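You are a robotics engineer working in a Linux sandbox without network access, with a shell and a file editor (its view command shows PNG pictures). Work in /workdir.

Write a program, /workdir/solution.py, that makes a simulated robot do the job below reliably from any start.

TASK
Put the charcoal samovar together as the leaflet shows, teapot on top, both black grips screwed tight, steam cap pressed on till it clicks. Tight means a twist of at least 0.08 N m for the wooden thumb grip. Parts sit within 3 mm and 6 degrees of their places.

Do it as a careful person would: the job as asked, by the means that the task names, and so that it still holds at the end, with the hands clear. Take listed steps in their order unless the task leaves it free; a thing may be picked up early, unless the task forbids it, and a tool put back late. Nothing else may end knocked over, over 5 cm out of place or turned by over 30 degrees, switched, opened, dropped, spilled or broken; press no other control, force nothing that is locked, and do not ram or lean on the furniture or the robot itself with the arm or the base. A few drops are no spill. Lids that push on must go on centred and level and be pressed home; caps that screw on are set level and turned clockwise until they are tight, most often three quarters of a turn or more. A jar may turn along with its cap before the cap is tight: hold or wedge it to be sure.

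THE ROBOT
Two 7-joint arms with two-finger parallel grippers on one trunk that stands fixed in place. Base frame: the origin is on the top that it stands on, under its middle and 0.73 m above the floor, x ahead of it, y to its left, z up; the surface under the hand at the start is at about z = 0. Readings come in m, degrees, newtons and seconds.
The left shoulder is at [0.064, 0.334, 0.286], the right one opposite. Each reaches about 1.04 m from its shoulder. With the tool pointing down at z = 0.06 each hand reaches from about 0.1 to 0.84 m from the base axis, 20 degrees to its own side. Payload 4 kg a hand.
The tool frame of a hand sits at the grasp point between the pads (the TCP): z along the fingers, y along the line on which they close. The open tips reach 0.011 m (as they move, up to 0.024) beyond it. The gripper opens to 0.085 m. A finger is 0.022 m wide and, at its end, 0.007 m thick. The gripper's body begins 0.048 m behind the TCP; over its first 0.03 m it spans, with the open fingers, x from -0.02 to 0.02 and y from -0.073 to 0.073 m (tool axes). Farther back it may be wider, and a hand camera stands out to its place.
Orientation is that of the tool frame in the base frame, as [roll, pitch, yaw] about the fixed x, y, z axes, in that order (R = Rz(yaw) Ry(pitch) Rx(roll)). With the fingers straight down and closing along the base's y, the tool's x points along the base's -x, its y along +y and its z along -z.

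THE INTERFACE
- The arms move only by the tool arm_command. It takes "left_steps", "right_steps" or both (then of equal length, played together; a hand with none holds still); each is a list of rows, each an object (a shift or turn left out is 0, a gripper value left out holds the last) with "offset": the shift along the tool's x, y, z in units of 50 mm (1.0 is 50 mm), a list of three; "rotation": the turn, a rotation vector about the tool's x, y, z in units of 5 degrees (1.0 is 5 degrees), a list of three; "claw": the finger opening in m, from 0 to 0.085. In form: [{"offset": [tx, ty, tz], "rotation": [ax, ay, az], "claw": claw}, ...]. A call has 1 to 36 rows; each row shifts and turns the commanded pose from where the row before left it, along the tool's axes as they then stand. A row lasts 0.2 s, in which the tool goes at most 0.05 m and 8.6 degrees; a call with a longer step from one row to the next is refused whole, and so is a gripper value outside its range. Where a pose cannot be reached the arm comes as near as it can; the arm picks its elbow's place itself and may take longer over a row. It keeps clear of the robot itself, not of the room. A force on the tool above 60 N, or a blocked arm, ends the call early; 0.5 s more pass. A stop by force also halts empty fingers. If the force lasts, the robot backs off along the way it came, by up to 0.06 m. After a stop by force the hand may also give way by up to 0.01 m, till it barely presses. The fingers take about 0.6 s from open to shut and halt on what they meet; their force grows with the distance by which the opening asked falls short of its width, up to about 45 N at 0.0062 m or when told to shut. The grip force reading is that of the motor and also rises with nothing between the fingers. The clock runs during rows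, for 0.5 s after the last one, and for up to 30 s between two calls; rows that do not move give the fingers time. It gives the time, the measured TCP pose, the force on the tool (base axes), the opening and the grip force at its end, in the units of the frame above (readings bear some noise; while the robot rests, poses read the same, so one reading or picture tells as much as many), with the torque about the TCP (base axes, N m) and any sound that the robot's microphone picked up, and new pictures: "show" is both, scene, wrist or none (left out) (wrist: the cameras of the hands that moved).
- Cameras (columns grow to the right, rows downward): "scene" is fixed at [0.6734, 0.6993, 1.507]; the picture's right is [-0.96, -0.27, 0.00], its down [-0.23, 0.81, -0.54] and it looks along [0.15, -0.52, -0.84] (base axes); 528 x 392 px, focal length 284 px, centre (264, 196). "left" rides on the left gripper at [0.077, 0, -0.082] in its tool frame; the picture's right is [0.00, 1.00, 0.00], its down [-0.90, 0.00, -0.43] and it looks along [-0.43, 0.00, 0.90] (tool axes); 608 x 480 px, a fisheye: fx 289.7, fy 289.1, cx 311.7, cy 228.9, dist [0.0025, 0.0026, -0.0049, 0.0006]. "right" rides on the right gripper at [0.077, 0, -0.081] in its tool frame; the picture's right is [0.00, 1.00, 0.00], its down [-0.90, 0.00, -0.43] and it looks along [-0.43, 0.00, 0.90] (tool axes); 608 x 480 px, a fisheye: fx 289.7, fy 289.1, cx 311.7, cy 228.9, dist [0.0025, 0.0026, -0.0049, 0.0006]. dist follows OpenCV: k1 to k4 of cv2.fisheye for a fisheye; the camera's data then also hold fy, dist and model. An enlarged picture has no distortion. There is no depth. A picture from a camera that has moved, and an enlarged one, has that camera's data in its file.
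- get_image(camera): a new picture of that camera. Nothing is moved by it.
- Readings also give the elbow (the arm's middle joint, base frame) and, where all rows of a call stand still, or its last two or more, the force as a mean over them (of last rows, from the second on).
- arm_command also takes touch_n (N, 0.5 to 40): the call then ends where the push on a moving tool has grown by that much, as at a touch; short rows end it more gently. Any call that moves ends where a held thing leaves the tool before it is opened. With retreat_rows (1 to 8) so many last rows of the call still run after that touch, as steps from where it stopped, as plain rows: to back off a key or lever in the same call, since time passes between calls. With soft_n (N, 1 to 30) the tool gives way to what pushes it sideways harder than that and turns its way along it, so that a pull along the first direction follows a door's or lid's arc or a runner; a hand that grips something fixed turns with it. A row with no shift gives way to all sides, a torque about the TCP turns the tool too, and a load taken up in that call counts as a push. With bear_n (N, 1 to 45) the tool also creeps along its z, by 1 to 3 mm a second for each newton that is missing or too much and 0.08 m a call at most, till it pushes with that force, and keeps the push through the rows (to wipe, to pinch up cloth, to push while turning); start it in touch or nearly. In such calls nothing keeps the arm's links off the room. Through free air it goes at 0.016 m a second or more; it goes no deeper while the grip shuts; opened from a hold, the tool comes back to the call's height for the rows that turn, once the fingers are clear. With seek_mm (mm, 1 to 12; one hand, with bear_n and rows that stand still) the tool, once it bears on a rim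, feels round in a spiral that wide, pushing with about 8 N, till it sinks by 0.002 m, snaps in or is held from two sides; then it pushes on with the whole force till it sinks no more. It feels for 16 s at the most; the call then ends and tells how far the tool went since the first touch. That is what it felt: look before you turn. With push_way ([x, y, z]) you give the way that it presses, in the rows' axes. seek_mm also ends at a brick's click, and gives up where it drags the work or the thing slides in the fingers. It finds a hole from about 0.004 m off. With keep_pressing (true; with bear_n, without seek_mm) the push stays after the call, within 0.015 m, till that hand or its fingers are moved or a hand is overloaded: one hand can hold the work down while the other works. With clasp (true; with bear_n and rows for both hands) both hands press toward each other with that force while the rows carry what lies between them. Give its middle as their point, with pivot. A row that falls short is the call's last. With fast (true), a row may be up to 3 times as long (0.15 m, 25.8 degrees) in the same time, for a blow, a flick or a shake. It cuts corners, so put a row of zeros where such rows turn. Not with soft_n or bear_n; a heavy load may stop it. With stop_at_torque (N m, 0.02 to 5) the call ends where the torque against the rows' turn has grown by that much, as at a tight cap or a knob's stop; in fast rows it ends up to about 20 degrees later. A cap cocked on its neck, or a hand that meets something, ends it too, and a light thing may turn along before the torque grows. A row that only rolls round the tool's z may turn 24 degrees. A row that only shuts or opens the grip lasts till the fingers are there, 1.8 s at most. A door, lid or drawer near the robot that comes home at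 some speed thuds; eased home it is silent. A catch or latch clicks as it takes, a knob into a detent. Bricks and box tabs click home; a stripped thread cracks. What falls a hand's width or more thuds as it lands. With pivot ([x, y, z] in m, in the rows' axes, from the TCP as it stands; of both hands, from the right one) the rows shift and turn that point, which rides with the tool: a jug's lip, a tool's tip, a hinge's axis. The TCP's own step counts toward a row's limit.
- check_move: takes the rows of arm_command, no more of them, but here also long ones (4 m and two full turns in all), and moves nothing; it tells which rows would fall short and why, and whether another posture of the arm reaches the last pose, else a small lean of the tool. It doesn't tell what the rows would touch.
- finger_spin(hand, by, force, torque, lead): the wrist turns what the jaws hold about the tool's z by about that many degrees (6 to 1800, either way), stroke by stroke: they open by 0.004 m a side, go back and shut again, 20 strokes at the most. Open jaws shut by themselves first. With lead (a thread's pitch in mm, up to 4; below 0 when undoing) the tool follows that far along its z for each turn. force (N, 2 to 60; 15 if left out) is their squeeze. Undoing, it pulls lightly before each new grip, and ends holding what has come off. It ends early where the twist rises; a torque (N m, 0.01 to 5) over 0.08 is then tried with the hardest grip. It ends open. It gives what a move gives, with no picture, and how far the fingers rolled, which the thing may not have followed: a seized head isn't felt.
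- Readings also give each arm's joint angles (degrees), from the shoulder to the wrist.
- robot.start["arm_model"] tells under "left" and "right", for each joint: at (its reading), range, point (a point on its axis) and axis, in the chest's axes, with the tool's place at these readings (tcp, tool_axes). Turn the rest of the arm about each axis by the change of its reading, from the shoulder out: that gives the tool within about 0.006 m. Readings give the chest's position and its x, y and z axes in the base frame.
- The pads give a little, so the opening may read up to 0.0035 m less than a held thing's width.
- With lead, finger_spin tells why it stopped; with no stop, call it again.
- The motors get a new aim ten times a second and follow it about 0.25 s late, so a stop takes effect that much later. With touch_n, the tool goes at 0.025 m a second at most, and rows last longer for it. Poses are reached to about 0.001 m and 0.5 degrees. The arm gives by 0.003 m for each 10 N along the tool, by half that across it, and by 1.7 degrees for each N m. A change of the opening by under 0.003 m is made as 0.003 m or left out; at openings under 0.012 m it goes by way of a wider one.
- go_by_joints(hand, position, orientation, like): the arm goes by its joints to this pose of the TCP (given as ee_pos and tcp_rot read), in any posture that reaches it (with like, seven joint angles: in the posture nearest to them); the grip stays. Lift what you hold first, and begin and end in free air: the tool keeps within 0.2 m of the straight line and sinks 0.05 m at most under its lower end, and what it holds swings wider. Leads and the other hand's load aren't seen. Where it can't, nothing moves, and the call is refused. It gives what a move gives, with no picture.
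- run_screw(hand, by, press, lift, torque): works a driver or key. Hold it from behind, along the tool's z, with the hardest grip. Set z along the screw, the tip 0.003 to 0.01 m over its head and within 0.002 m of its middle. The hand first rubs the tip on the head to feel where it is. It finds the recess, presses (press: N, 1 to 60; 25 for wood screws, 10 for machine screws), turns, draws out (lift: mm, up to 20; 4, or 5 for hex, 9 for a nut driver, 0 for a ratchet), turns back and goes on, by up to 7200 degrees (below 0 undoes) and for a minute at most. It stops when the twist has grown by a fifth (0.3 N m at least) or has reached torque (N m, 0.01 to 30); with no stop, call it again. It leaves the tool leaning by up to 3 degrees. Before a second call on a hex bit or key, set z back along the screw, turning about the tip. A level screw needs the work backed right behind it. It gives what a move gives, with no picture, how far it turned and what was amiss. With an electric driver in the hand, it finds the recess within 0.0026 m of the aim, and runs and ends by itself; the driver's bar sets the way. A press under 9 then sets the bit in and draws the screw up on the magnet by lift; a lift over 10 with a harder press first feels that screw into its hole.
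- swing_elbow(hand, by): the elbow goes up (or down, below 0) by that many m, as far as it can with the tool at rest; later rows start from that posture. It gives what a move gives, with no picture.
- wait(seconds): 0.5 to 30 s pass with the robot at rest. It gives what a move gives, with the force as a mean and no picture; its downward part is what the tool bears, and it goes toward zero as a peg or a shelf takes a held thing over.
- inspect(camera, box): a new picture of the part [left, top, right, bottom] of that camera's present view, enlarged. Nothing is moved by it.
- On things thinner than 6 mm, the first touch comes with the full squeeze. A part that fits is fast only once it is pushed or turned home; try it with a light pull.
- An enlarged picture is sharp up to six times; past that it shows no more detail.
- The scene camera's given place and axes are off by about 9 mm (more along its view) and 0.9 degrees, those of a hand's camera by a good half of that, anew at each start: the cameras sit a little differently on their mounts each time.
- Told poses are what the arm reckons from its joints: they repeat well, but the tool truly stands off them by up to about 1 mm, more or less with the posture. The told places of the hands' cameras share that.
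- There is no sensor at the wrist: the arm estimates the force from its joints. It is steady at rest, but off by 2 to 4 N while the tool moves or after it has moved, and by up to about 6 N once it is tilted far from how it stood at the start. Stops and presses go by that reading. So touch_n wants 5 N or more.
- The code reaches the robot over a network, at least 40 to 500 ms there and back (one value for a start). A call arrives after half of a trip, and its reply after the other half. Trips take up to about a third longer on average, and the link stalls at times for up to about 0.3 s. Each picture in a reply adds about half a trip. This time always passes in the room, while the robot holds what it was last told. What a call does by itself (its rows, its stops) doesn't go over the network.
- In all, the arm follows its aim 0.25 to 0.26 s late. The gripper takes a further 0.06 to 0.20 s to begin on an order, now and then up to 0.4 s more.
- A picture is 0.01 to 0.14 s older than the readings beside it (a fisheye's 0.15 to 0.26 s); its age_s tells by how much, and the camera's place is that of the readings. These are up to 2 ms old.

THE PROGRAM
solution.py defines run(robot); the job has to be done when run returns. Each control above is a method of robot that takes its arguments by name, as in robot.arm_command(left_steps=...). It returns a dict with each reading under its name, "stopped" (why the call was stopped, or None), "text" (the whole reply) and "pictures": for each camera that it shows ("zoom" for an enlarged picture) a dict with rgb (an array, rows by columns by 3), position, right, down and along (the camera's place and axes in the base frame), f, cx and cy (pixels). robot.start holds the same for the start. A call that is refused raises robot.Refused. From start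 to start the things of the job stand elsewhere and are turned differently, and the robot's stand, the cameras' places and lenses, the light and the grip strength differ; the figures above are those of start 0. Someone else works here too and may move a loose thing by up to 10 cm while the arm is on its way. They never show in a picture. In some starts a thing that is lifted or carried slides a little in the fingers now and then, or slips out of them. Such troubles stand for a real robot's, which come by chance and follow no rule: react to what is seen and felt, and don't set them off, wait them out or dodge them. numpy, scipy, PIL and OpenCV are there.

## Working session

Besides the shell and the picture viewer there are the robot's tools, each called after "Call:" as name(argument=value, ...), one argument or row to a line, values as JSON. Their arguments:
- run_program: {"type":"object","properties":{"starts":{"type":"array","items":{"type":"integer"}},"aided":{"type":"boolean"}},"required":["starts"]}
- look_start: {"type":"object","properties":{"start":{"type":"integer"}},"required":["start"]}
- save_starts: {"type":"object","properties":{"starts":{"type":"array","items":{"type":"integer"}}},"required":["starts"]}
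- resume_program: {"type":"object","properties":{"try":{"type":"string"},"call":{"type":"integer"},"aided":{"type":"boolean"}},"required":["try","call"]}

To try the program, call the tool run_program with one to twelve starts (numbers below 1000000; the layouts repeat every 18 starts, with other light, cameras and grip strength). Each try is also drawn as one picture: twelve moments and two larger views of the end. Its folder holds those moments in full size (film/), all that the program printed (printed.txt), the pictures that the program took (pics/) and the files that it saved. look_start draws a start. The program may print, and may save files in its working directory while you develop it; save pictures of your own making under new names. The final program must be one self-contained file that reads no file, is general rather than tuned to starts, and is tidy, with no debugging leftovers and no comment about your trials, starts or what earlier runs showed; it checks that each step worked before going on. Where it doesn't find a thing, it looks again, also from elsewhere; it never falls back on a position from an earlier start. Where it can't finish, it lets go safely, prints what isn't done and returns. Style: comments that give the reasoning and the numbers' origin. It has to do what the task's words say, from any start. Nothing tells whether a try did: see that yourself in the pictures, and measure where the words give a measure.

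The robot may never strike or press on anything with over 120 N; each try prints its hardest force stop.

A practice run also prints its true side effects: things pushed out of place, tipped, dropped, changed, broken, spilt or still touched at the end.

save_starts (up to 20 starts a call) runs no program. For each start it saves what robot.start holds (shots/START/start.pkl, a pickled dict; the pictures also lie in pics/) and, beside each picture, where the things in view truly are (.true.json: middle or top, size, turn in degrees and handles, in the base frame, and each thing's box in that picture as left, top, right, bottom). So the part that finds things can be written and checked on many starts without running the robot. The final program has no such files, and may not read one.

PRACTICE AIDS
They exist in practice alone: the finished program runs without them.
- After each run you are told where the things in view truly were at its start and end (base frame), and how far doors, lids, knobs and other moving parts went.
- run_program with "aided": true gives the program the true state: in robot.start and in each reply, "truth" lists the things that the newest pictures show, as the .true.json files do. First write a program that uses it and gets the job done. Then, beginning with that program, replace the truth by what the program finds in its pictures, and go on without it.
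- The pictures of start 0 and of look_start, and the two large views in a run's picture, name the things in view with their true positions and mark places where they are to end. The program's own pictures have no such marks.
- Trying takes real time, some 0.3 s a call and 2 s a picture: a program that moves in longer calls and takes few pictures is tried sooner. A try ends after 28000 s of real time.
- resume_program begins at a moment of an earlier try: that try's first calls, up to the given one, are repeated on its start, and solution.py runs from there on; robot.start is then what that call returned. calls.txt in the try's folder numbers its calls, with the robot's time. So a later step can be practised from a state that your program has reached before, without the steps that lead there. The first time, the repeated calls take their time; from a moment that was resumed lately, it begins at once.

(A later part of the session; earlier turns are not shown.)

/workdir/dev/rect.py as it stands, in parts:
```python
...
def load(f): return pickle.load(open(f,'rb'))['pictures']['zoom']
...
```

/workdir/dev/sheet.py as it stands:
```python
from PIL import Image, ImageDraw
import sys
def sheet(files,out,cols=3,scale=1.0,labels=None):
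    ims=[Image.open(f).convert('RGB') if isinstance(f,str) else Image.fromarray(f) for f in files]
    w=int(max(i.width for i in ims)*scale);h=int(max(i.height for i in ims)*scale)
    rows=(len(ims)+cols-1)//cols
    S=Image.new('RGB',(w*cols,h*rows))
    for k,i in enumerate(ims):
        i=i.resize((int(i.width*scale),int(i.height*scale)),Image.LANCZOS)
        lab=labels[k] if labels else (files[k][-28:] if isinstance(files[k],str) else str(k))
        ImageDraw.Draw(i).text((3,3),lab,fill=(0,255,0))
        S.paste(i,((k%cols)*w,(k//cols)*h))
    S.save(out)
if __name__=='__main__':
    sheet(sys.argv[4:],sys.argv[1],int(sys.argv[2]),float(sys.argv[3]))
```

View /workdir/viz/a.png

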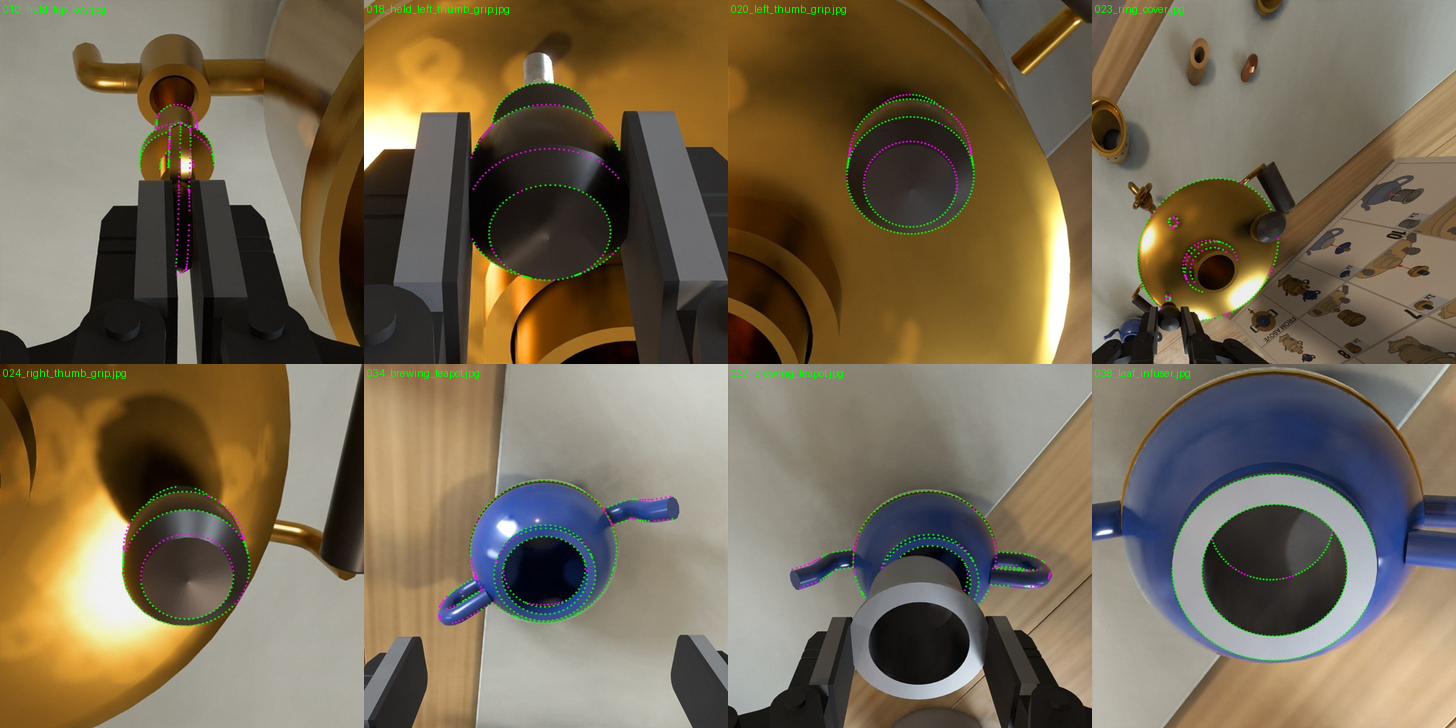

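```bash
cd /workdir; python - <<'E'
import json,glob
f=glob.glob('shots/0/pics/*left*.true.json')+glob.glob('shots/0/pics/*right*.true.json')
for x in f:
    d=json.load(open(x))
    for t in (d if isinstance(d,list) else d.get('things',d)): print(t)
E
cat dev/dv.py | head -60; ls runs/008_start29 | grep -i pot; ls runs/007_start11 | head -80 | tr '\n' ' '
```

```text
{'name': 'charcoal samovar', 'centre': [0.456, -0.102, 0.112], 'size': [0.211, 0.208, 0.2], 'yaw': 135.0, 'tilt': 0, 'foot_top_z': [0.012, 0.212], 'box': [128, 145, 256, 271]}
{'name': 'tap key', 'centre': [0.663, -0.082, 0.042], 'size': [0.034, 0.018, 0.059], 'yaw': -48.0, 'tilt': 0, 'foot_top_z': [0.012, 0.071], 'box': [233, 282, 245, 302]}
{'name': 'ring cover', 'centre': [0.615, -0.321, 0.025], 'size': [0.148, 0.148, 0.026], 'yaw': -44.0, 'tilt': 0, 'foot_top_z': [0.012, 0.038], 'box': [116, 235, 171, 292]}
{'name': 'chimney damper', 'centre': [0.732, -0.212, 0.025], 'size': [0.037, 0.037, 0.025], 'yaw': -117.0, 'tilt': 0, 'foot_top_z': [0.012, 0.037], 'box': [186, 299, 195, 311]}
{'name': 'teapot crown', 'centre': [0.595, 0.001, 0.035], 'size': [0.058, 0.058, 0.046], 'yaw': -75.0, 'tilt': 0, 'foot_top_z': [0.012, 0.058], 'box': [259, 248, 290, 282]}
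{'name': 'brewing teapot', 'centre': [0.218, -0.003, 0.045], 'size': [0.148, 0.086, 0.066], 'yaw': 83.0, 'tilt': 0, 'foot_top_z': [0.012, 0.078], 'box': [211, 30, 310, 89]}
{'name': 'leaf infuser', 'centre': [0.187, 0.269, 0.031], 'size': [0.051, 0.051, 0.037], 'yaw': -49.0, 'tilt': 0, 'foot_top_z': [0.012, 0.049], 'box': [410, 29, 450, 65]}
{'name': 'teapot cover', 'centre': [0.367, 0.19, 0.027], 'size': [0.051, 0.051, 0.029], 'yaw': -37.0, 'tilt': 0, 'foot_top_z': [0.012, 0.041], 'box': [363, 132, 393, 161]}
{'name': 'wooden thumb grip', 'centre': [0.617, -0.129, 0.025], 'size': [0.023, 0.023, 0.026], 'yaw': -60.0, 'tilt': 0, 'foot_top_z': [0.012, 0.038], 'box': [209, 262, 221, 276]}
{'name': 'wooden thumb grip', 'centre': [0.7, -0.109, 0.025], 'size': [0.023, 0.023, 0.026], 'yaw': -17.0, 'tilt': 0, 'foot_top_z': [0.012, 0.038]}
{'name': 'steam cap', 'centre': [0.67, -0.2, 0.021], 'size': [0.016, 0.016, 0.017], 'yaw': -177.0, 'tilt': 0, 'foot_top_z': [0.012, 0.029], 'box': [188, 282, 196, 291]}
{'name': 'samovar leaflet', 'centre': [0.35, -0.463, 0.133], 'size': [0.42, 0.193, 0.265], 'yaw': 147.0, 'tilt': 0, 'foot_top_z': [0.0, 0.265], 'box': [-15, 2, 156, 293]}
{'name': 'samovar board', 'centre': [0.48, -0.078, 0.018], 'size': [0.92, 0.33, 0.036], 'yaw': 135.0, 'tilt': 0, 'foot_top_z': [0.0, 0.036], 'box': [101, -20, 470, 340]}
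{'name': 'charcoal samovar', 'centre': [0.456, -0.102, 0.112], 'size': [0.211, 0.208, 0.2], 'yaw': 135.0, 'tilt': 0, 'foot_top_z': [0.012, 0.212], 'box': [366, 148, 507, 290]}
{'name': 'tap key', 'centre': [0.663, -0.082, 0.042], 'size': [0.034, 0.018, 0.059], 'yaw': -48.0, 'tilt': 0, 'foot_top_z': [0.012, 0.071], 'box': [407, 294, 421, 317]}
{'name': 'ring cover', 'centre': [0.615, -0.321, 0.025], 'size': [0.148, 0.148, 0.026], 'yaw': -44.0, 'tilt': 0, 'foot_top_z': [0.012, 0.038], 'box': [256, 249, 334, 313]}
{'name': 'chimney damper', 'centre': [0.732, -0.212, 0.025], 'size': [0.037, 0.037, 0.025], 'yaw': -117.0, 'tilt': 0, 'foot_top_z': [0.012, 0.037], 'box': [339, 318, 358, 334]}
{'name': 'teapot crown', 'centre': [0.595, 0.001, 0.035], 'size': [0.058, 0.058, 0.046], 'yaw': -75.0, 'tilt': 0, 'foot_top_z': [0.012, 0.058], 'box': [448, 268, 476, 292]}
{'name': 'brewing teapot', 'centre': [0.218, -0.003, 0.045], 'size': [0.148, 0.086, 0.066], 'yaw': 83.0, 'tilt': 0, 'foot_top_z': [0.012, 0.078], 'box': [447, 36, 540, 111]}
{'name': 'leaf infuser', 'centre': [0.187, 0.269, 0.031], 'size': [0.051, 0.051, 0.037], 'yaw': -49.0, 'tilt': 0, 'foot_top_z': [0.012, 0.049], 'box': [568, 66, 604, 109]}
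{'name': 'teapot cover', 'centre': [0.367, 0.19, 0.027], 'size': [0.051, 0.051, 0.029], 'yaw': -37.0, 'tilt': 0, 'foot_top_z': [0.012, 0.041], 'box': [539, 152, 560, 181]}
{'name': 'wooden thumb grip', 'centre': [0.617, -0.129, 0.025], 'size': [0.023, 0.023, 0.026], 'yaw': -60.0, 'tilt': 0, 'foot_top_z': [0.012, 0.038], 'box': [390, 280, 401, 291]}
{'name': 'wooden thumb grip', 'centre': [0.7, -0.109, 0.025], 'size': [0.023, 0.023, 0.026], 'yaw': -17.0, 'tilt': 0, 'foot_top_z': [0.012, 0.038], 'box': [392, 308, 404, 321]}
{'name': 'steam cap', 'centre': [0.67, -0.2, 0.021], 'size': [0.016, 0.016, 0.017], 'yaw': -177.0, 'tilt': 0, 'foot_top_z': [0.012, 0.029], 'box': [352, 299, 361, 309]}
{'name': 'samovar leaflet', 'centre': [0.35, -0.463, 0.133], 'size': [0.42, 0.193, 0.265], 'yaw': 147.0, 'tilt': 0, 'foot_top_z': [0.0, 0.265], 'box': [60, -78, 324, 336]}
{'name': 'samovar board', 'centre': [0.48, -0.078, 0.018], 'size': [0.92, 0.33, 0.036], 'yaw': 135.0, 'tilt': 0, 'foot_top_z': [0.0, 0.036], 'box': [232, -43, 597, 371]}
import pickle,sys,glob,json,time,os
sys.path.insert(0,'/workdir/dev')
from sheet import sheet
for _f in sorted(glob.glob('/workdir/dev/src/*.py')): exec(compile(open(_f).read(),_f,'exec'))
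np.set_printoptions(precision=4, suppress=True, linewidth=200)
def loadpic(f): return pickle.load(open(f,'rb'))['pictures']['zoom']
def draw(view,shape,pose,im=None,sp=5,col=None):
    im=view.rgb.copy() if im is None else im
    p,px,ac,l,o=view.outline(shape,inverse(view.camera)@pose,sp)
    if len(p):
        s,off=view.crossings(px,ac,3); g=(s*np.exp(-.5*off**2)).max(1)
        for q,k in zip(px,g): cv2.circle(im,(int(q[0]*8),int(q[1]*8)),8,col or ((0,255,0) if k>.4 else (255,0,255)),-1,cv2.LINE_AA,3)
    return im
def pp(T): return '%s ax %s yaw %.1f'%(np.round(T[:3,3]*1e3,2),np.round(T[:3,2],3),heading(T[:3,0])/DEG)
def tri(obs):
    A=np.zeros((3,3));b=np.zeros(3)
    for v,u in obs:
        d=unit(v.camera[:3,:3]@np.r_[(np.array(u)-v.centre)/v.f,1]); M=np.eye(3)-np.outer(d,d); A+=M; b+=M@v.camera[:3,3]
    return np.linalg.solve(A,b)
l_pot_0.pkl
l_pot_0.png
l_pot_1.pkl
l_pot_1.png
l_pot_2.pkl
l_pot_2.png
l_pot_3.pkl
l_pot_3.png
calls.txt film film.png own_cap.pkl own_cap.png own_cover.pkl own_cover.png own_crown.pkl own_crown.png own_damper.pkl own_damper.png own_grip.pkl own_grip.png own_inf.pkl own_inf.png own_key.pkl own_key.png pics printed.txt s0_cap.pkl s0_cap.png s0_cover.pkl s0_cover.png s0_crown.pkl s0_crown.png s0_damper.pkl s0_damper.png s0_grip.pkl s0_grip.png s0_inf.pkl s0_inf.png s0_key.pkl s0_key.png s1_cap.pkl s1_cap.png s1_cover.pkl s1_cover.png s1_crown.pkl s1_crown.png s1_damper.pkl s1_damper.png s1_grip.pkl s1_grip.png s1_inf.pkl s1_inf.png s1_key.pkl s1_key.png solution.py z_body_0.pkl z_body_0.png z_lid_0.pkl z_lid_0.png z_pot_0.pkl z_pot_0.png z_pot_1.pkl z_pot_1.png z_tap_0.pkl z_tap_0.png z_tap_1.pkl z_tap_1.png 
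```

```bash
cd /workdir; python dev/sheet.py viz/a.png 3 0.8 runs/008_start29/l_pot_*.png runs/007_start11/z_pot_*.png
```

```text
(no output)
```

View /workdir/viz/a.png

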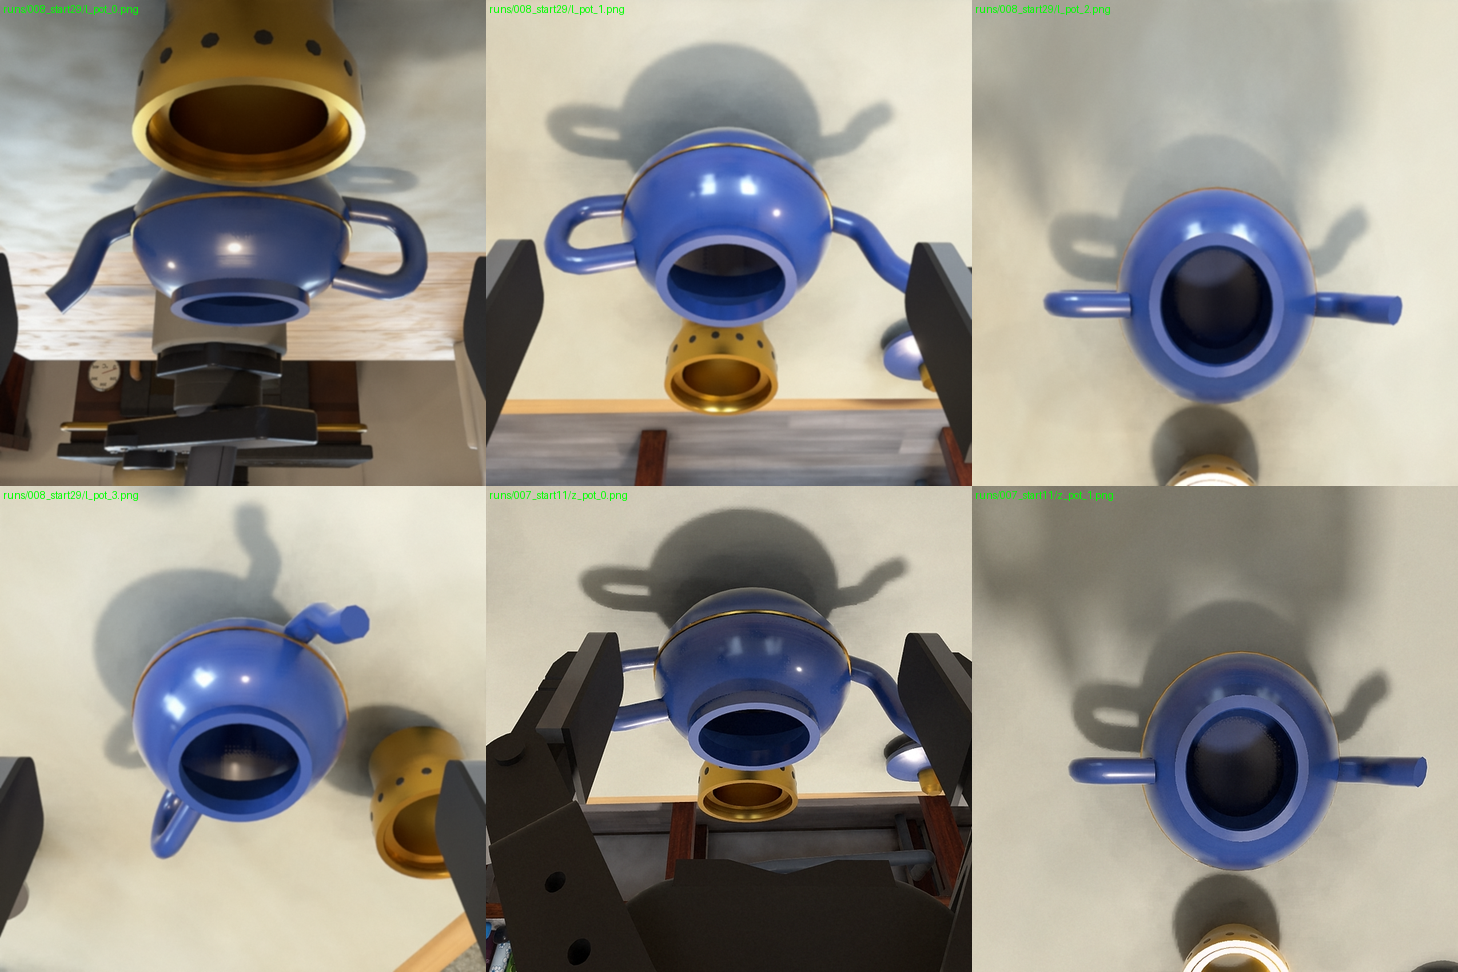

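```bash
cd /workdir; cat viz/tab.txt | cut -c1-400
```

```text
== start 0 [0.3667, 0.0809, 0.4281] [0.3642, -0.2809, 0.3792] [0.0, 0.0001, 0.2859]
  brewing teapot     [0.218, -0.003, 0.045] [0.148, 0.086, 0.066] 83.0 0 [0.012, 0.078] rel [0.238 0.098]
  charcoal samovar   [0.456, -0.102, 0.112] [0.211, 0.208, 0.2] 135.0 0 [0.012, 0.212] rel [0. 0.]
  chimney damper     [0.732, -0.212, 0.025] [0.037, 0.037, 0.025] -117.0 0 [0.012, 0.037] rel [-0.273 -0.117]
  leaf infuser       [0.187, 0.269, 0.031] [0.051, 0.051, 0.037] -49.0 0 [0.012, 0.049] rel [ 0.453 -0.072]
  ring cover         [0.615, -0.321, 0.025] [0.148, 0.148, 0.026] -44.0 0 [0.012, 0.038] rel [-0.267  0.042]
  samovar board      [0.48, -0.078, 0.018] [0.92, 0.33, 0.036] 135.0 0 [0.0, 0.036] rel [ 0.    -0.034]
  samovar leaflet    [0.35, -0.463, 0.133] [0.42, 0.193, 0.265] 147.0 0 [0.0, 0.265] rel [-0.18  0.33]
  steam cap          [0.67, -0.2, 0.021] [0.016, 0.016, 0.017] -177.0 0 [0.012, 0.029] rel [-0.221 -0.082]
  tap key            [0.663, -0.082, 0.042] [0.034, 0.018, 0.059] -48.0 0 [0.012, 0.071] rel [-0.132 -0.161]
  teapot cover       [0.367, 0.19, 0.027] [0.051, 0.051, 0.029] -37.0 0 [0.012, 0.041] rel [ 0.269 -0.144]
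  teapot crown       [0.595, 0.001, 0.035] [0.058, 0.058, 0.046] -75.0 0 [0.012, 0.058] rel [-0.025 -0.171]
  wooden thumb grip  [0.617, -0.129, 0.025] [0.023, 0.023, 0.026] -60.0 0 [0.012, 0.038] rel [-0.133 -0.095]
  wooden thumb grip  [0.7, -0.109, 0.025] [0.023, 0.023, 0.026] -17.0 0 [0.012, 0.038] rel [-0.177 -0.168]
== start 1 [0.3566, 0.1195, 0.4032] [0.4107, -0.2073, 0.3382] [-0.0, 0.0002, 0.2857]
  brewing teapot     [0.29, 0.17, 0.045] [0.148, 0.086, 0.066] 30.0 0 [0.012, 0.078] rel [-0.08  -0.203]
  charcoal samovar   [0.404, -0.016, 0.112] [0.211, 0.208, 0.2] -127.0 0 [0.012, 0.212] rel [0. 0.]
  chimney damper     [0.627, -0.055, 0.025] [0.037, 0.037, 0.025] -20.0 0 [0.012, 0.037] rel [-0.103  0.202]
  leaf infuser       [0.226, 0.398, 0.025] [0.051, 0.051, 0.037] -34.0 26 [-0.005, 0.055] rel [-0.224 -0.391]
  ring cover         [0.573, -0.245, 0.025] [0.148, 0.148, 0.026] -143.0 0 [0.012, 0.038] rel [0.081 0.273]
  samovar board      [0.494, -0.002, 0.018] [0.92, 0.33, 0.036] 132.0 0 [0.0, 0.036] rel [-0.065  0.063]
  samovar leaflet    [0.439, -0.441, 0.133] [0.42, 0.193, 0.265] 133.0 0 [0.0, 0.265] rel [0.318 0.284]
  steam cap          [0.683, -0.287, 0.021] [0.016, 0.016, 0.017] 18.0 0 [0.012, 0.029] rel [0.049 0.386]
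  tap key            [0.714, -0.054, 0.042] [0.034, 0.018, 0.059] -102.0 0 [0.012, 0.071] rel [-0.156  0.27 ]
  teapot cover       [0.207, 0.28, 0.027] [0.051, 0.051, 0.029] 86.0 0 [0.012, 0.041] rel [-0.118 -0.335]
  teapot crown       [0.6, 0.12, 0.035] [0.058, 0.058, 0.046] 171.0 0 [0.012, 0.058] rel [-0.227  0.075]
  wooden thumb grip  [0.764, -0.367, 0.025] [0.023, 0.023, 0.026] -82.0 0 [0.012, 0.038] rel [0.064 0.499]
  wooden thumb grip  [0.798, -0.317, 0.025] [0.023, 0.023, 0.026] -160.0 0 [0.012, 0.038] rel [0.003 0.496]
== start 2 [0.3681, 0.0775, 0.4302] [0.3727, -0.2698, 0.335] [-0.0, 0.0001, 0.2859]
  brewing teapot     [0.211, 0.063, 0.045] [0.148, 0.086, 0.066] -131.0 0 [0.012, 0.078] rel [ 0.134 -0.248]
  charcoal samovar   [0.481, -0.018, 0.112] [0.211, 0.208, 0.2] -135.0 0 [0.012, 0.212] rel [0. 0.]
  chimney damper     [0.777, -0.362, 0.025] [0.037, 0.037, 0.025] 165.0 0 [0.012, 0.037] rel [0.034 0.453]
  leaf infuser       [0.302, -0.073, 0.031] [0.051, 0.051, 0.037] 59.0 0 [0.012, 0.049] rel [ 0.165 -0.088]
  ring cover         [0.583, -0.26, 0.025] [0.148, 0.148, 0.026] -161.0 0 [0.012, 0.038] rel [0.099 0.243]
  samovar board      [0.456, -0.039, 0.018] [0.92, 0.33, 0.036] 135.0 0 [0.0, 0.036] rel [ 0.033 -0.003]
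  samovar leaflet    [0.378, -0.471, 0.133] [0.42, 0.193, 0.265] 145.0 0 [0.0, 0.265] rel [0.393 0.247]
  steam cap          [0.621, -0.471, 0.009] [0.016, 0.016, 0.017] -144.0 180 [0.0, 0.017] rel [0.221 0.419]
  tap key            [0.711, -0.121, 0.042] [0.034, 0.018, 0.059] 109.0 0 [0.012, 0.071] rel [-0.09   0.235]
  teapot cover       [0.417, 0.252, 0.021] [0.051, 0.051, 0.029] -149.0 32 [-0.007, 0.049] rel [-0.146 -0.236]
  teapot crown       [0.143, 0.205, 0.035] [0.058, 0.058, 0.046] -70.0 0 [0.012, 0.058] rel [ 0.081 -0.397]
  wooden thumb grip  [0.747, -0.202, 0.025] [0.023, 0.023, 0.026] 49.0 0 [0.012, 0.038] rel [-0.058  0.318]
== start 3 [0.4231, 0.1799, 0.3628] [0.3899, -0.2435, 0.384] [0.0001, 0.0, 0.2859]
  brewing teapot     [0.231, 0.061, 0.045] [0.148, 0.086, 0.066] -156.0 0 [0.012, 0.078] rel [0.219 0.055]
  charcoal samovar   [0.429, -0.048, 0.112] [0.211, 0.208, 0.2] 137.0 0 [0.012, 0.212] rel [0. 0.]
  chimney damper     [0.742, -0.085, 0.025] [0.037, 0.037, 0.025] 149.0 0 [0.012, 0.037] rel [-0.254 -0.186]
  leaf infuser       [0.353, 0.237, 0.031] [0.051, 0.051, 0.037] -33.0 0 [0.012, 0.049] rel [ 0.25  -0.157]
  ring cover         [0.587, -0.196, 0.025] [0.148, 0.148, 0.026] -115.0 0 [0.012, 0.038] rel [-0.216  0.   ]
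  samovar board      [0.453, -0.024, 0.018] [0.92, 0.33, 0.036] 137.0 0 [0.0, 0.036] rel [-0.001 -0.034]
  samovar leaflet    [0.485, -0.484, 0.133] [0.42, 0.193, 0.265] 131.0 0 [0.0, 0.265] rel [-0.338  0.281]
  steam cap          [0.455, -0.292, 0.01] [0.016, 0.016, 0.017] 59.0 151 [-0.002, 0.022] rel [-0.185  0.161]
  tap key            [0.608, -0.376, 0.02] [0.034, 0.018, 0.059] -47.0 101 [0.006, 0.034] rel [-0.355  0.118]
  teapot cover       [0.519, 0.13, 0.027] [0.051, 0.051, 0.029] -144.0 0 [0.012, 0.041] rel [ 0.056 -0.192]
  teapot crown       [0.283, 0.351, 0.035] [0.058, 0.058, 0.046] 149.0 0 [0.012, 0.058] rel [ 0.379 -0.192]
  wooden thumb grip  [0.759, -0.239, 0.025] [0.023, 0.023, 0.026] 63.0 0 [0.012, 0.038] rel [-0.372 -0.085]
  wooden thumb grip  [0.844, -0.209, 0.025] [0.023, 0.023, 0.026] -109.0 0 [0.012, 0.038] rel [-0.413 -0.165]
== start 4 [0.3634, 0.0961, 0.377] [0.3035, -0.2225, 0.4137] [0.0, 0.0001, 0.2856]
  brewing teapot     [0.188, 0.034, 0.045] [0.148, 0.086, 0.066] 157.0 0 [0.012, 0.078] rel [ 0.132 -0.252]
  charcoal samovar   [0.453, -0.069, 0.112] [0.211, 0.208, 0.2] -139.0 0 [0.012, 0.212] rel [0. 0.]
  chimney damper     [0.518, -0.355, 0.019] [0.037, 0.037, 0.025] 28.0 38 [-0.005, 0.042] rel [0.139 0.258]
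  leaf infuser       [0.426, 0.228, 0.025] [0.051, 0.051, 0.037] 77.0 25 [-0.007, 0.056] rel [-0.174 -0.242]
  ring cover         [0.592, -0.248, 0.025] [0.148, 0.148, 0.026] 56.0 0 [0.012, 0.038] rel [0.013 0.226]
  samovar board      [0.439, -0.036, 0.018] [0.92, 0.33, 0.036] 136.0 0 [0.0, 0.036] rel [-0.011 -0.034]
  samovar leaflet    [0.437, -0.487, 0.133] [0.42, 0.193, 0.265] 139.0 0 [0.0, 0.265] rel [0.286 0.305]
  steam cap          [0.594, -0.404, 0.021] [0.016, 0.016, 0.017] -132.0 0 [0.012, 0.029] rel [0.113 0.345]
  tap key            [0.511, 0.072, 0.042] [0.034, 0.018, 0.059] 117.0 0 [0.012, 0.071] rel [-0.136 -0.068]
  teapot cover       [0.138, 0.268, 0.027] [0.051, 0.051, 0.029] -131.0 0 [0.012, 0.041] rel [ 0.017 -0.461]
  teapot crown       [0.353, 0.093, 0.035] [0.058, 0.058, 0.046] 92.0 0 [0.012, 0.058] rel [-0.031 -0.188]
  wooden thumb grip  [0.672, -0.342, 0.025] [0.023, 0.023, 0.026] 88.0 0 [0.012, 0.038] rel [0.014 0.35 ]
  wooden thumb grip  [0.674, -0.05, 0.025] [0.023, 0.023, 0.026] -107.0 0 [0.012, 0.038] rel [-0.179  0.131]
== start 5 [0.4378, 0.1391, 0.3338] [0.4548, -0.2973, 0.3428] [0.0, 0.0001, 0.2857]
  brewing teapot     [0.28, 0.141, 0.045] [0.148, 0.086, 0.066] 74.0 0 [0.012, 0.078] rel [0.272 0.085]
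  charcoal samovar   [0.525, -0.004, 0.112] [0.211, 0.208, 0.2] 132.0 0 [0.012, 0.212] rel [0. 0.]
  chimney damper     [0.625, -0.345, 0.025] [0.037, 0.037, 0.025] 121.0 0 [0.012, 0.037] rel [-0.32   0.154]
  leaf infuser       [0.391, 0.25, 0.031] [0.051, 0.051, 0.037] -135.0 0 [0.012, 0.049] rel [ 0.278 -0.07 ]
  ring cover         [0.757, -0.18, 0.025] [0.148, 0.148, 0.026] 7.0 0 [0.012, 0.038] rel [-0.286 -0.055]
  samovar board      [0.464, -0.033, 0.018] [0.92, 0.33, 0.036] 134.0 0 [0.0, 0.036] rel [0.019 0.065]
  samovar leaflet    [0.415, -0.548, 0.133] [0.42, 0.193, 0.265] 148.0 0 [0.0, 0.265] rel [-0.331  0.446]
  steam cap          [0.771, -0.361, 0.021] [0.016, 0.016, 0.017] 58.0 0 [0.012, 0.029] rel [-0.43   0.056]
  tap key            [0.573, -0.276, 0.042] [0.034, 0.018, 0.059] 136.0 0 [0.012, 0.071] rel [-0.234  0.146]
  teapot cover       [0.165, 0.294, 0.027] [0.051, 0.051, 0.029] -165.0 0 [0.012, 0.041] rel [0.462 0.068]
  teapot crown       [0.415, 0.104, 0.035] [0.058, 0.058, 0.046] -53.0 0 [0.012, 0.058] rel [0.154 0.009]
  wooden thumb grip  [0.433, -0.332, 0.011] [0.023, 0.023, 0.026] 93.0 72 [-0.006, 0.028] rel [-0.182  0.288]
  wooden thumb grip  [0.699, -0.426, 0.025] [0.023, 0.023, 0.026] 165.0 0 [0.012, 0.038] rel [-0.43   0.153]
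== start 6 [0.4419, 0.1271, 0.3224] [0.386, -0.25, 0.3748] [0.0, -0.0, 0.2859]
  brewing teapot     [0.211, 0.036, 0.045] [0.148, 0.086, 0.066] 82.0 0 [0.012, 0.078] rel [-0.159  0.264]
  charcoal samovar   [0.511, -0.033, 0.112] [0.211, 0.208, 0.2] 46.0 0 [0.012, 0.212] rel [0. 0.]
  chimney damper     [0.424, -0.233, 0.025] [0.037, 0.037, 0.025] -164.0 0 [0.012, 0.037] rel [-0.204 -0.076]
  leaf infuser       [0.319, 0.312, 0.031] [0.051, 0.051, 0.037] -168.0 0 [0.012, 0.049] rel [0.115 0.378]
  ring cover         [0.595, -0.305, 0.025] [0.148, 0.148, 0.026] -40.0 0 [0.012, 0.038] rel [-0.137 -0.249]
  samovar board      [0.465, -0.046, 0.018] [0.92, 0.33, 0.036] 135.0 0 [0.0, 0.036] rel [-0.041  0.024]
  samovar leaflet    [0.453, -0.523, 0.133] [0.42, 0.193, 0.265] 145.0 0 [0.0, 0.265] rel [-0.393 -0.299]
  steam cap          [0.858, -0.211, 0.021] [0.016, 0.016, 0.017] 48.0 0 [0.012, 0.029] rel [ 0.113 -0.373]
  tap key            [0.693, -0.187, 0.042] [0.034, 0.018, 0.059] 118.0 0 [0.012, 0.071] rel [ 0.016 -0.238]
  teapot cover       [0.305, 0.181, 0.027] [0.051, 0.051, 0.029] 151.0 0 [0.012, 0.041] rel [0.011 0.297]
  teapot crown       [0.335, -0.101, 0.035] [0.058, 0.058, 0.046] -125.0 0 [0.012, 0.058] rel [-0.171  0.079]
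  wooden thumb grip  [0.727, -0.404, 0.025] [0.023, 0.023, 0.026] -146.0 0 [0.012, 0.038] rel [-0.117 -0.413]
  wooden thumb grip  [0.779, -0.305, 0.025] [0.023, 0.023, 0.026] 132.0 0 [0.012, 0.038] rel [-0.009 -0.382]
== start 7 [0.3649, 0.0931, 0.4134] [0.4041, -0.2193, 0.3609] [-0.0, 0.0, 0.2859]
  brewing teapot     [0.315, -0.023, 0.045] [0.148, 0.086, 0.066] 155.0 0 [0.012, 0.078] rel [ 0.053 -0.209]
  charcoal samovar   [0.488, -0.152, 0.112] [0.211, 0.208, 0.2] -141.0 0 [0.012, 0.212] rel [0. 0.]
  chimney damper     [0.673, -0.468, 0.025] [0.037, 0.037, 0.025] 66.0 0 [0.012, 0.037] rel [0.055 0.362]
  leaf infuser       [0.44, 0.216, 0.031] [0.051, 0.051, 0.037] -135.0 0 [0.012, 0.049] rel [-0.194 -0.316]
  ring cover         [0.636, -0.306, 0.025] [0.148, 0.148, 0.026] 133.0 0 [0.012, 0.038] rel [-0.018  0.213]
  samovar board      [0.515, -0.097, 0.018] [0.92, 0.33, 0.036] 133.0 0 [0.0, 0.036] rel [-0.056 -0.026]
  samovar leaflet    [0.447, -0.474, 0.133] [0.42, 0.193, 0.265] 130.0 0 [0.0, 0.265] rel [0.235 0.224]
  steam cap          [0.723, -0.101, 0.021] [0.016, 0.016, 0.017] -95.0 0 [0.012, 0.029] rel [-0.215  0.108]
  tap key            [0.658, -0.022, 0.042] [0.034, 0.018, 0.059] -120.0 0 [0.012, 0.071] rel [-0.214  0.006]
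  teapot cover       [0.548, 0.053, 0.027] [0.051, 0.051, 0.029] 76.0 0 [0.012, 0.041] rel [-0.176 -0.122]
  teapot crown       [0.235, 0.14, 0.035] [0.058, 0.058, 0.046] -166.0 0 [0.012, 0.058] rel [ 0.013 -0.386]
  wooden thumb grip  [0.803, -0.21, 0.025] [0.023, 0.023, 0.026] 106.0 0 [0.012, 0.038] rel [-0.208  0.243]
  wooden thumb grip  [0.866, -0.277, 0.025] [0.023, 0.023, 0.026] 174.0 0 [0.012, 0.038] rel [-0.215  0.335]
== start 8 [0.4427, 0.1256, 0.3407] [0.2826, -0.597, 0.4058] [-0.0, -0.0, 0.2858]
  brewing teapot     [0.23, 0.012, 0.045] [0.148, 0.086, 0.066] 139.0 0 [0.012, 0.078] rel [0.195 0.088]
  charcoal samovar   [0.429, -0.067, 0.112] [0.211, 0.208, 0.2] 134.0 0 [0.012, 0.212] rel [0. 0.]
  chimney damper     [0.796, -0.335, 0.025] [0.037, 0.037, 0.025] 166.0 0 [0.012, 0.037] rel [-0.448 -0.078]
  leaf infuser       [0.306, 0.09, 0.031] [0.051, 0.051, 0.037] 36.0 0 [0.012, 0.049] rel [ 0.198 -0.021]
  ring cover         [0.598, -0.215, 0.025] [0.148, 0.148, 0.026] -147.0 0 [0.012, 0.038] rel [-0.224 -0.019]
  samovar board      [0.454, -0.044, 0.018] [0.92, 0.33, 0.036] 134.0 0 [0.0, 0.036] rel [-0.001 -0.034]
  samovar leaflet    [0.365, -0.49, 0.133] [0.42, 0.193, 0.265] 128.0 0 [0.0, 0.265] rel [-0.26  0.34]
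  steam cap          [0.63, -0.056, 0.021] [0.016, 0.016, 0.017] -123.0 0 [0.012, 0.029] rel [-0.132 -0.152]
  tap key            [0.392, -0.283, 0.008] [0.034, 0.018, 0.059] 129.0 101 [-0.006, 0.022] rel [-0.13   0.177]
  teapot cover       [0.153, 0.168, 0.027] [0.051, 0.051, 0.029] 59.0 0 [0.012, 0.041] rel [0.361 0.035]
  teapot crown       [0.434, 0.157, 0.035] [0.058, 0.058, 0.046] 45.0 0 [0.012, 0.058] rel [ 0.158 -0.159]
  wooden thumb grip  [0.694, -0.289, 0.025] [0.023, 0.023, 0.026] -100.0 0 [0.012, 0.038] rel [-0.344 -0.036]
  wooden thumb grip  [0.737, -0.381, 0.025] [0.023, 0.023, 0.026] 127.0 0 [0.012, 0.038] rel [-0.44  -0.003]
== start 9 [0.3687, 0.0745, 0.3643] [0.3262, -0.1895, 0.3895] [0.0, -0.0001, 0.2858]
  brewing teapot     [0.194, 0.135, 0.045] [0.148, 0.086, 0.066] -166.0 0 [0.012, 0.078] rel [-0.336 -0.064]
  charcoal samovar   [0.447, -0.095, 0.112] [0.211, 0.208, 0.2] -53.0 0 [0.012, 0.212] rel [0. 0.]
  chimney damper     [0.725, -0.132, 0.025] [0.037, 0.037, 0.025] -107.0 0 [0.012, 0.037] rel [0.197 0.2  ]
  leaf infuser       [0.298, -0.01, 0.031] [0.051, 0.051, 0.037] 63.0 0 [0.012, 0.049] rel [-0.158 -0.068]
  ring cover         [0.579, -0.285, 0.025] [0.148, 0.148, 0.026] 118.0 0 [0.012, 0.038] rel [ 0.231 -0.009]
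  samovar board      [0.469, -0.053, 0.018] [0.92, 0.33, 0.036] 136.0 0 [0.0, 0.036] rel [-0.02   0.043]
  samovar leaflet    [0.429, -0.472, 0.133] [0.42, 0.193, 0.265] 135.0 0 [0.0, 0.265] rel [ 0.29  -0.241]
  steam cap          [0.632, -0.021, 0.021] [0.016, 0.016, 0.017] -56.0 0 [0.012, 0.029] rel [0.052 0.192]
  tap key            [0.772, -0.311, 0.042] [0.034, 0.018, 0.059] 44.0 0 [0.012, 0.071] rel [0.368 0.13 ]
  teapot cover       [0.228, 0.304, 0.027] [0.051, 0.051, 0.029] 139.0 0 [0.012, 0.041] rel [-0.45   0.065]
  teapot crown       [0.482, 0.186, 0.03] [0.058, 0.058, 0.046] -140.0 22 [-0.003, 0.063] rel [-0.203  0.197]
  wooden thumb grip  [0.71, -0.379, 0.025] [0.023, 0.023, 0.026] -103.0 0 [0.012, 0.038] rel [0.385 0.039]
  wooden thumb grip  [0.849, -0.246, 0.025] [0.023, 0.023, 0.026] 0.0 0 [0.012, 0.038] rel [0.363 0.23 ]
== start 10 [0.3706, 0.0677, 0.3983] [0.3934, -0.2383, 0.3864] [-0.0001, -0.0001, 0.2859]
  brewing teapot     [0.254, 0.076, 0.045] [0.148, 0.086, 0.066] -152.0 0 [0.012, 0.078] rel [-0.004  0.224]
  charcoal samovar   [0.457, -0.019, 0.112] [0.211, 0.208, 0.2] 64.0 0 [0.012, 0.212] rel [0. 0.]
  chimney damper     [0.684, -0.425, 0.025] [0.037, 0.037, 0.025] 31.0 0 [0.012, 0.037] rel [-0.265 -0.382]
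  leaf infuser       [0.347, 0.177, 0.031] [0.051, 0.051, 0.037] 87.0 0 [0.012, 0.049] rel [0.128 0.185]
  ring cover         [0.63, -0.217, 0.025] [0.148, 0.148, 0.026] 33.0 0 [0.012, 0.038] rel [-0.102 -0.242]
  samovar board      [0.457, -0.031, 0.018] [0.92, 0.33, 0.036] 136.0 0 [0.0, 0.036] rel [-0.011 -0.005]
  samovar leaflet    [0.454, -0.541, 0.133] [0.42, 0.193, 0.265] 147.0 0 [0.0, 0.265] rel [-0.47  -0.226]
  steam cap          [0.78, -0.39, 0.009] [0.016, 0.016, 0.017] -86.0 180 [0.0, 0.017] rel [-0.192 -0.453]
  tap key            [0.533, -0.318, 0.042] [0.034, 0.018, 0.059] 127.0 0 [0.012, 0.071] rel [-0.235 -0.199]
  teapot cover       [0.384, 0.261, 0.027] [0.051, 0.051, 0.029] -147.0 0 [0.012, 0.041] rel [0.22  0.188]
  teapot crown       [0.156, 0.204, 0.035] [0.058, 0.058, 0.046] -14.0 0 [0.012, 0.058] rel [0.068 0.368]
  wooden thumb grip  [0.735, -0.295, 0.025] [0.023, 0.023, 0.026] -111.0 0 [0.012, 0.038] rel [-0.126 -0.371]
  wooden thumb grip  [0.804, -0.311, 0.025] [0.023, 0.023, 0.026] -142.0 0 [0.012, 0.038] rel [-0.11 -0.44]
== start 11 [0.3611, 0.1055, 0.3575] [0.3704, -0.2731, 0.3317] [-0.0, 0.0001, 0.2858]
  brewing teapot     [0.203, 0.161, 0.045] [0.148, 0.086, 0.066] 132.0 0 [0.012, 0.078] rel [0.335 0.071]
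  charcoal samovar   [0.476, -0.045, 0.112] [0.211, 0.208, 0.2] 131.0 0 [0.012, 0.212] rel [0. 0.]
  chimney damper     [0.766, -0.361, 0.025] [0.037, 0.037, 0.025] -1.0 0 [0.012, 0.037] rel [-0.429 -0.012]
  leaf infuser       [0.263, 0.006, 0.031] [0.051, 0.051, 0.037] -32.0 0 [0.012, 0.049] rel [0.178 0.127]
  ring cover         [0.572, -0.247, 0.025] [0.148, 0.148, 0.026] 134.0 0 [0.012, 0.038] rel [-0.215  0.06 ]
  samovar board      [0.449, -0.04, 0.018] [0.92, 0.33, 0.036] 134.0 0 [0.0, 0.036] rel [0.021 0.017]
  samovar leaflet    [0.403, -0.541, 0.133] [0.42, 0.193, 0.265] 127.0 0 [0.0, 0.265] rel [-0.326  0.38 ]
  steam cap          [0.6, -0.423, 0.021] [0.016, 0.016, 0.017] 168.0 0 [0.012, 0.029] rel [-0.367  0.154]
  tap key            [0.701, -0.183, 0.042] [0.034, 0.018, 0.059] 73.0 0 [0.012, 0.071] rel [-0.252 -0.079]
  teapot cover       [0.22, 0.34, 0.027] [0.051, 0.051, 0.029] 53.0 0 [0.012, 0.041] rel [ 0.459 -0.059]
  teapot crown       [0.28, 0.23, 0.035] [0.058, 0.058, 0.046] 126.0 0 [0.012, 0.058] rel [ 0.336 -0.032]
  wooden thumb grip  [0.649, -0.159, 0.025] [0.023, 0.023, 0.026] 165.0 0 [0.012, 0.038] rel [-0.2   -0.056]
  wooden thumb grip  [0.793, -0.184, 0.025] [0.023, 0.023, 0.026] 92.0 0 [0.012, 0.038] rel [-0.313 -0.148]
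== start 12 [0.3679, 0.0799, 0.3951] [0.2992, -0.2279, 0.4279] [-0.0, -0.0001, 0.2859]
  brewing teapot     [0.381, 0.154, 0.045] [0.148, 0.086, 0.066] 138.0 0 [0.012, 0.078] rel [-0.11  -0.211]
  charcoal samovar   [0.453, -0.073, 0.112] [0.211, 0.208, 0.2] -135.0 0 [0.012, 0.212] rel [0. 0.]
  chimney damper     [0.655, -0.486, 0.019] [0.037, 0.037, 0.025] 109.0 44 [-0.008, 0.046] rel [0.149 0.435]
  leaf infuser       [0.169, 0.347, 0.025] [0.051, 0.051, 0.037] -33.0 26 [-0.005, 0.055] rel [-0.096 -0.498]
  ring cover         [0.609, -0.271, 0.025] [0.148, 0.148, 0.026] 130.0 0 [0.012, 0.038] rel [0.03 0.25]
  samovar board      [0.456, -0.039, 0.018] [0.92, 0.33, 0.036] 135.0 0 [0.0, 0.036] rel [-0.026 -0.022]
  steam cap          [0.793, -0.239, 0.021] [0.016, 0.016, 0.017] 148.0 0 [0.012, 0.029] rel [-0.123  0.358]
  tap key            [0.703, -0.086, 0.042] [0.034, 0.018, 0.059] 49.0 0 [0.012, 0.071] rel [-0.168  0.186]
  teapot cover       [0.233, 0.161, 0.027] [0.051, 0.051, 0.029] 115.0 0 [0.012, 0.041] rel [-0.01  -0.321]
  teapot crown       [0.619, 0.007, 0.035] [0.058, 0.058, 0.046] 47.0 0 [0.012, 0.058] rel [-0.174  0.061]
  wooden thumb grip  [0.656, -0.143, 0.025] [0.023, 0.023, 0.026] 44.0 0 [0.012, 0.038] rel [-0.094  0.193]
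  wooden thumb grip  [0.755, -0.261, 0.025] [0.023, 0.023, 0.026] -41.0 0 [0.012, 0.038] rel [-0.081  0.346]
== start 13 [0.4372, 0.1417, 0.355] [0.4093, -0.2099, 0.362] [-0.0, -0.0003, 0.2858]
  brewing teapot     [0.287, 0.117, 0.045] [0.148, 0.086, 0.066] 146.0 0 [0.012, 0.078] rel [ 0.23  -0.025]
  charcoal samovar   [0.432, -0.063, 0.112] [0.211, 0.208, 0.2] 135.0 0 [0.012, 0.212] rel [0. 0.]
  chimney damper     [0.834, -0.225, 0.025] [0.037, 0.037, 0.025] -144.0 0 [0.012, 0.037] rel [-0.399 -0.17 ]
  leaf infuser       [0.506, 0.095, 0.031] [0.051, 0.051, 0.037] 20.0 0 [0.012, 0.049] rel [ 0.059 -0.164]
  ring cover         [0.583, -0.244, 0.025] [0.148, 0.148, 0.026] 135.0 0 [0.012, 0.038] rel [-0.235  0.021]
  samovar board      [0.456, -0.039, 0.018] [0.92, 0.33, 0.036] 135.0 0 [0.0, 0.036] rel [-0.    -0.034]
  samovar leaflet    [0.404, -0.526, 0.133] [0.42, 0.193, 0.265] 134.0 0 [0.0, 0.265] rel [-0.308  0.347]
  steam cap          [0.404, -0.262, 0.009] [0.016, 0.016, 0.017] 114.0 180 [0.0, 0.017] rel [-0.121  0.161]
  tap key            [0.769, -0.333, 0.042] [0.034, 0.018, 0.059] -152.0 0 [0.012, 0.071] rel [-0.429 -0.047]
  teapot cover       [0.462, 0.209, 0.021] [0.051, 0.051, 0.029] -24.0 29 [-0.008, 0.049] rel [ 0.171 -0.214]
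  teapot crown       [0.284, 0.332, 0.035] [0.058, 0.058, 0.046] -178.0 0 [0.012, 0.058] rel [ 0.384 -0.175]
  wooden thumb grip  [0.719, -0.22, 0.025] [0.023, 0.023, 0.026] 100.0 0 [0.012, 0.038] rel [-0.314 -0.092]
  wooden thumb grip  [0.771, -0.244, 0.025] [0.023, 0.023, 0.026] -32.0 0 [0.012, 0.038] rel [-0.368 -0.112]
== start 15 [0.4436, 0.1203, 0.3217] [0.3972, -0.2315, 0.3621] [-0.0, -0.0002, 0.2861]
  brewing teapot     [0.26, 0.18, 0.045] [0.148, 0.086, 0.066] 6.0 0 [0.012, 0.078] rel [ 0.019 -0.255]
  charcoal samovar   [0.408, -0.029, 0.112] [0.211, 0.208, 0.2] -149.0 0 [0.012, 0.212] rel [0. 0.]
  chimney damper     [0.76, -0.325, 0.025] [0.037, 0.037, 0.025] 101.0 0 [0.012, 0.037] rel [-0.149  0.435]
  leaf infuser       [0.161, 0.306, 0.031] [0.051, 0.051, 0.037] 39.0 0 [0.012, 0.049] rel [ 0.039 -0.414]
  ring cover         [0.576, -0.177, 0.025] [0.148, 0.148, 0.026] 41.0 0 [0.012, 0.038] rel [-0.068  0.213]
  samovar board      [0.443, -0.024, 0.018] [0.92, 0.33, 0.036] 135.0 0 [0.0, 0.036] rel [-0.033  0.014]
  samovar leaflet    [0.403, -0.451, 0.133] [0.42, 0.193, 0.265] 141.0 0 [0.0, 0.265] rel [0.222 0.359]
  steam cap          [0.614, -0.323, 0.021] [0.016, 0.016, 0.017] 54.0 0 [0.012, 0.029] rel [-0.025  0.358]
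  tap key            [0.742, -0.257, 0.042] [0.034, 0.018, 0.059] -156.0 0 [0.012, 0.071] rel [-0.169  0.367]
  teapot cover       [0.349, 0.322, 0.02] [0.051, 0.051, 0.029] -137.0 28 [-0.005, 0.046] rel [-0.13  -0.331]
  teapot crown       [0.501, 0.146, 0.035] [0.058, 0.058, 0.046] 77.0 0 [0.012, 0.058] rel [-0.17  -0.102]
  wooden thumb grip  [0.681, -0.059, 0.025] [0.023, 0.023, 0.026] -121.0 0 [0.012, 0.038] rel [-0.219  0.166]
  wooden thumb grip  [0.761, -0.143, 0.025] [0.023, 0.023, 0.026] 34.0 0 [0.012, 0.038] rel [-0.244  0.28 ]
== start 16 [0.347, 0.1446, 0.4224] [0.4107, -0.2066, 0.349] [0.0001, 0.0001, 0.2858]
  brewing teapot     [0.214, 0.127, 0.045] [0.148, 0.086, 0.066] 126.0 0 [0.012, 0.078] rel [-0.31  -0.103]
  charcoal samovar   [0.509, -0.014, 0.112] [0.211, 0.208, 0.2] -44.0 0 [0.012, 0.212] rel [0. 0.]
  chimney damper     [0.551, -0.296, 0.025] [0.037, 0.037, 0.025] -42.0 0 [0.012, 0.037] rel [ 0.226 -0.174]
  leaf infuser       [0.398, 0.109, 0.031] [0.051, 0.051, 0.037] 112.0 0 [0.012, 0.049] rel [-0.165  0.011]
  ring cover         [0.626, -0.222, 0.025] [0.148, 0.148, 0.026] 137.0 0 [0.012, 0.038] rel [ 0.229 -0.068]
  samovar board      [0.491, -0.021, 0.018] [0.92, 0.33, 0.036] 137.0 0 [0.0, 0.036] rel [-0.008 -0.018]
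  samovar leaflet    [0.423, -0.474, 0.133] [0.42, 0.193, 0.265] 120.0 0 [0.0, 0.265] rel [ 0.258 -0.391]
  steam cap          [0.77, -0.206, 0.021] [0.016, 0.016, 0.017] -72.0 0 [0.012, 0.029] rel [0.321 0.043]
  tap key            [0.762, -0.314, 0.042] [0.034, 0.018, 0.059] 116.0 0 [0.012, 0.071] rel [ 0.39 -0.04]
  teapot cover       [0.17, 0.331, 0.021] [0.051, 0.051, 0.029] 113.0 28 [-0.008, 0.049] rel [-0.484  0.013]
  teapot crown       [0.295, 0.36, 0.035] [0.058, 0.058, 0.046] 92.0 0 [0.012, 0.058] rel [-0.414  0.12 ]
  wooden thumb grip  [0.648, -0.083, 0.025] [0.023, 0.023, 0.026] -36.0 0 [0.012, 0.038] rel [0.148 0.047]
  wooden thumb grip  [0.816, -0.255, 0.025] [0.023, 0.023, 0.026] 155.0 0 [0.012, 0.038] rel [0.388 0.04 ]
== start 17 [0.362, 0.1021, 0.4287] [0.396, -0.2335, 0.333] [0.0001, -0.0002, 0.2859]
  brewing teapot     [0.283, 0.09, 0.045] [0.148, 0.086, 0.066] 169.0 0 [0.012, 0.078] rel [0.214 0.01 ]
  charcoal samovar   [0.436, -0.06, 0.112] [0.211, 0.208, 0.2] 133.0 0 [0.012, 0.212] rel [0. 0.]
  chimney damper     [0.696, -0.419, 0.025] [0.037, 0.037, 0.025] -90.0 0 [0.012, 0.037] rel [-0.44   0.055]
  leaf infuser       [0.329, 0.32, 0.031] [0.051, 0.051, 0.037] -119.0 0 [0.012, 0.049] rel [ 0.351 -0.181]
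  ring cover         [0.563, -0.229, 0.025] [0.148, 0.148, 0.026] -124.0 0 [0.012, 0.038] rel [-0.21   0.022]
  samovar board      [0.461, -0.036, 0.018] [0.92, 0.33, 0.036] 133.0 0 [0.0, 0.036] rel [ 0.001 -0.035]
  samovar leaflet    [0.397, -0.509, 0.133] [0.42, 0.193, 0.265] 151.0 0 [0.0, 0.265] rel [-0.302  0.335]
  steam cap          [0.684, -0.196, 0.021] [0.016, 0.016, 0.017] -138.0 0 [0.012, 0.029] rel [-0.269 -0.089]
  tap key            [0.606, 0.065, 0.03] [0.034, 0.018, 0.059] -91.0 0 [0.0, 0.059] rel [-0.025 -0.21 ]
  teapot cover       [0.365, 0.229, 0.027] [0.051, 0.051, 0.029] 166.0 0 [0.012, 0.041] rel [ 0.26  -0.145]
  teapot crown       [0.47, 0.151, 0.035] [0.058, 0.058, 0.046] 147.0 0 [0.012, 0.058] rel [ 0.131 -0.169]
  wooden thumb grip  [0.54, -0.416, 0.013] [0.023, 0.023, 0.026] 88.0 180 [0.0, 0.026] rel [-0.331  0.167]
  wooden thumb grip  [0.792, -0.163, 0.025] [0.023, 0.023, 0.026] -136.0 0 [0.012, 0.038] rel [-0.318 -0.19 ]
```

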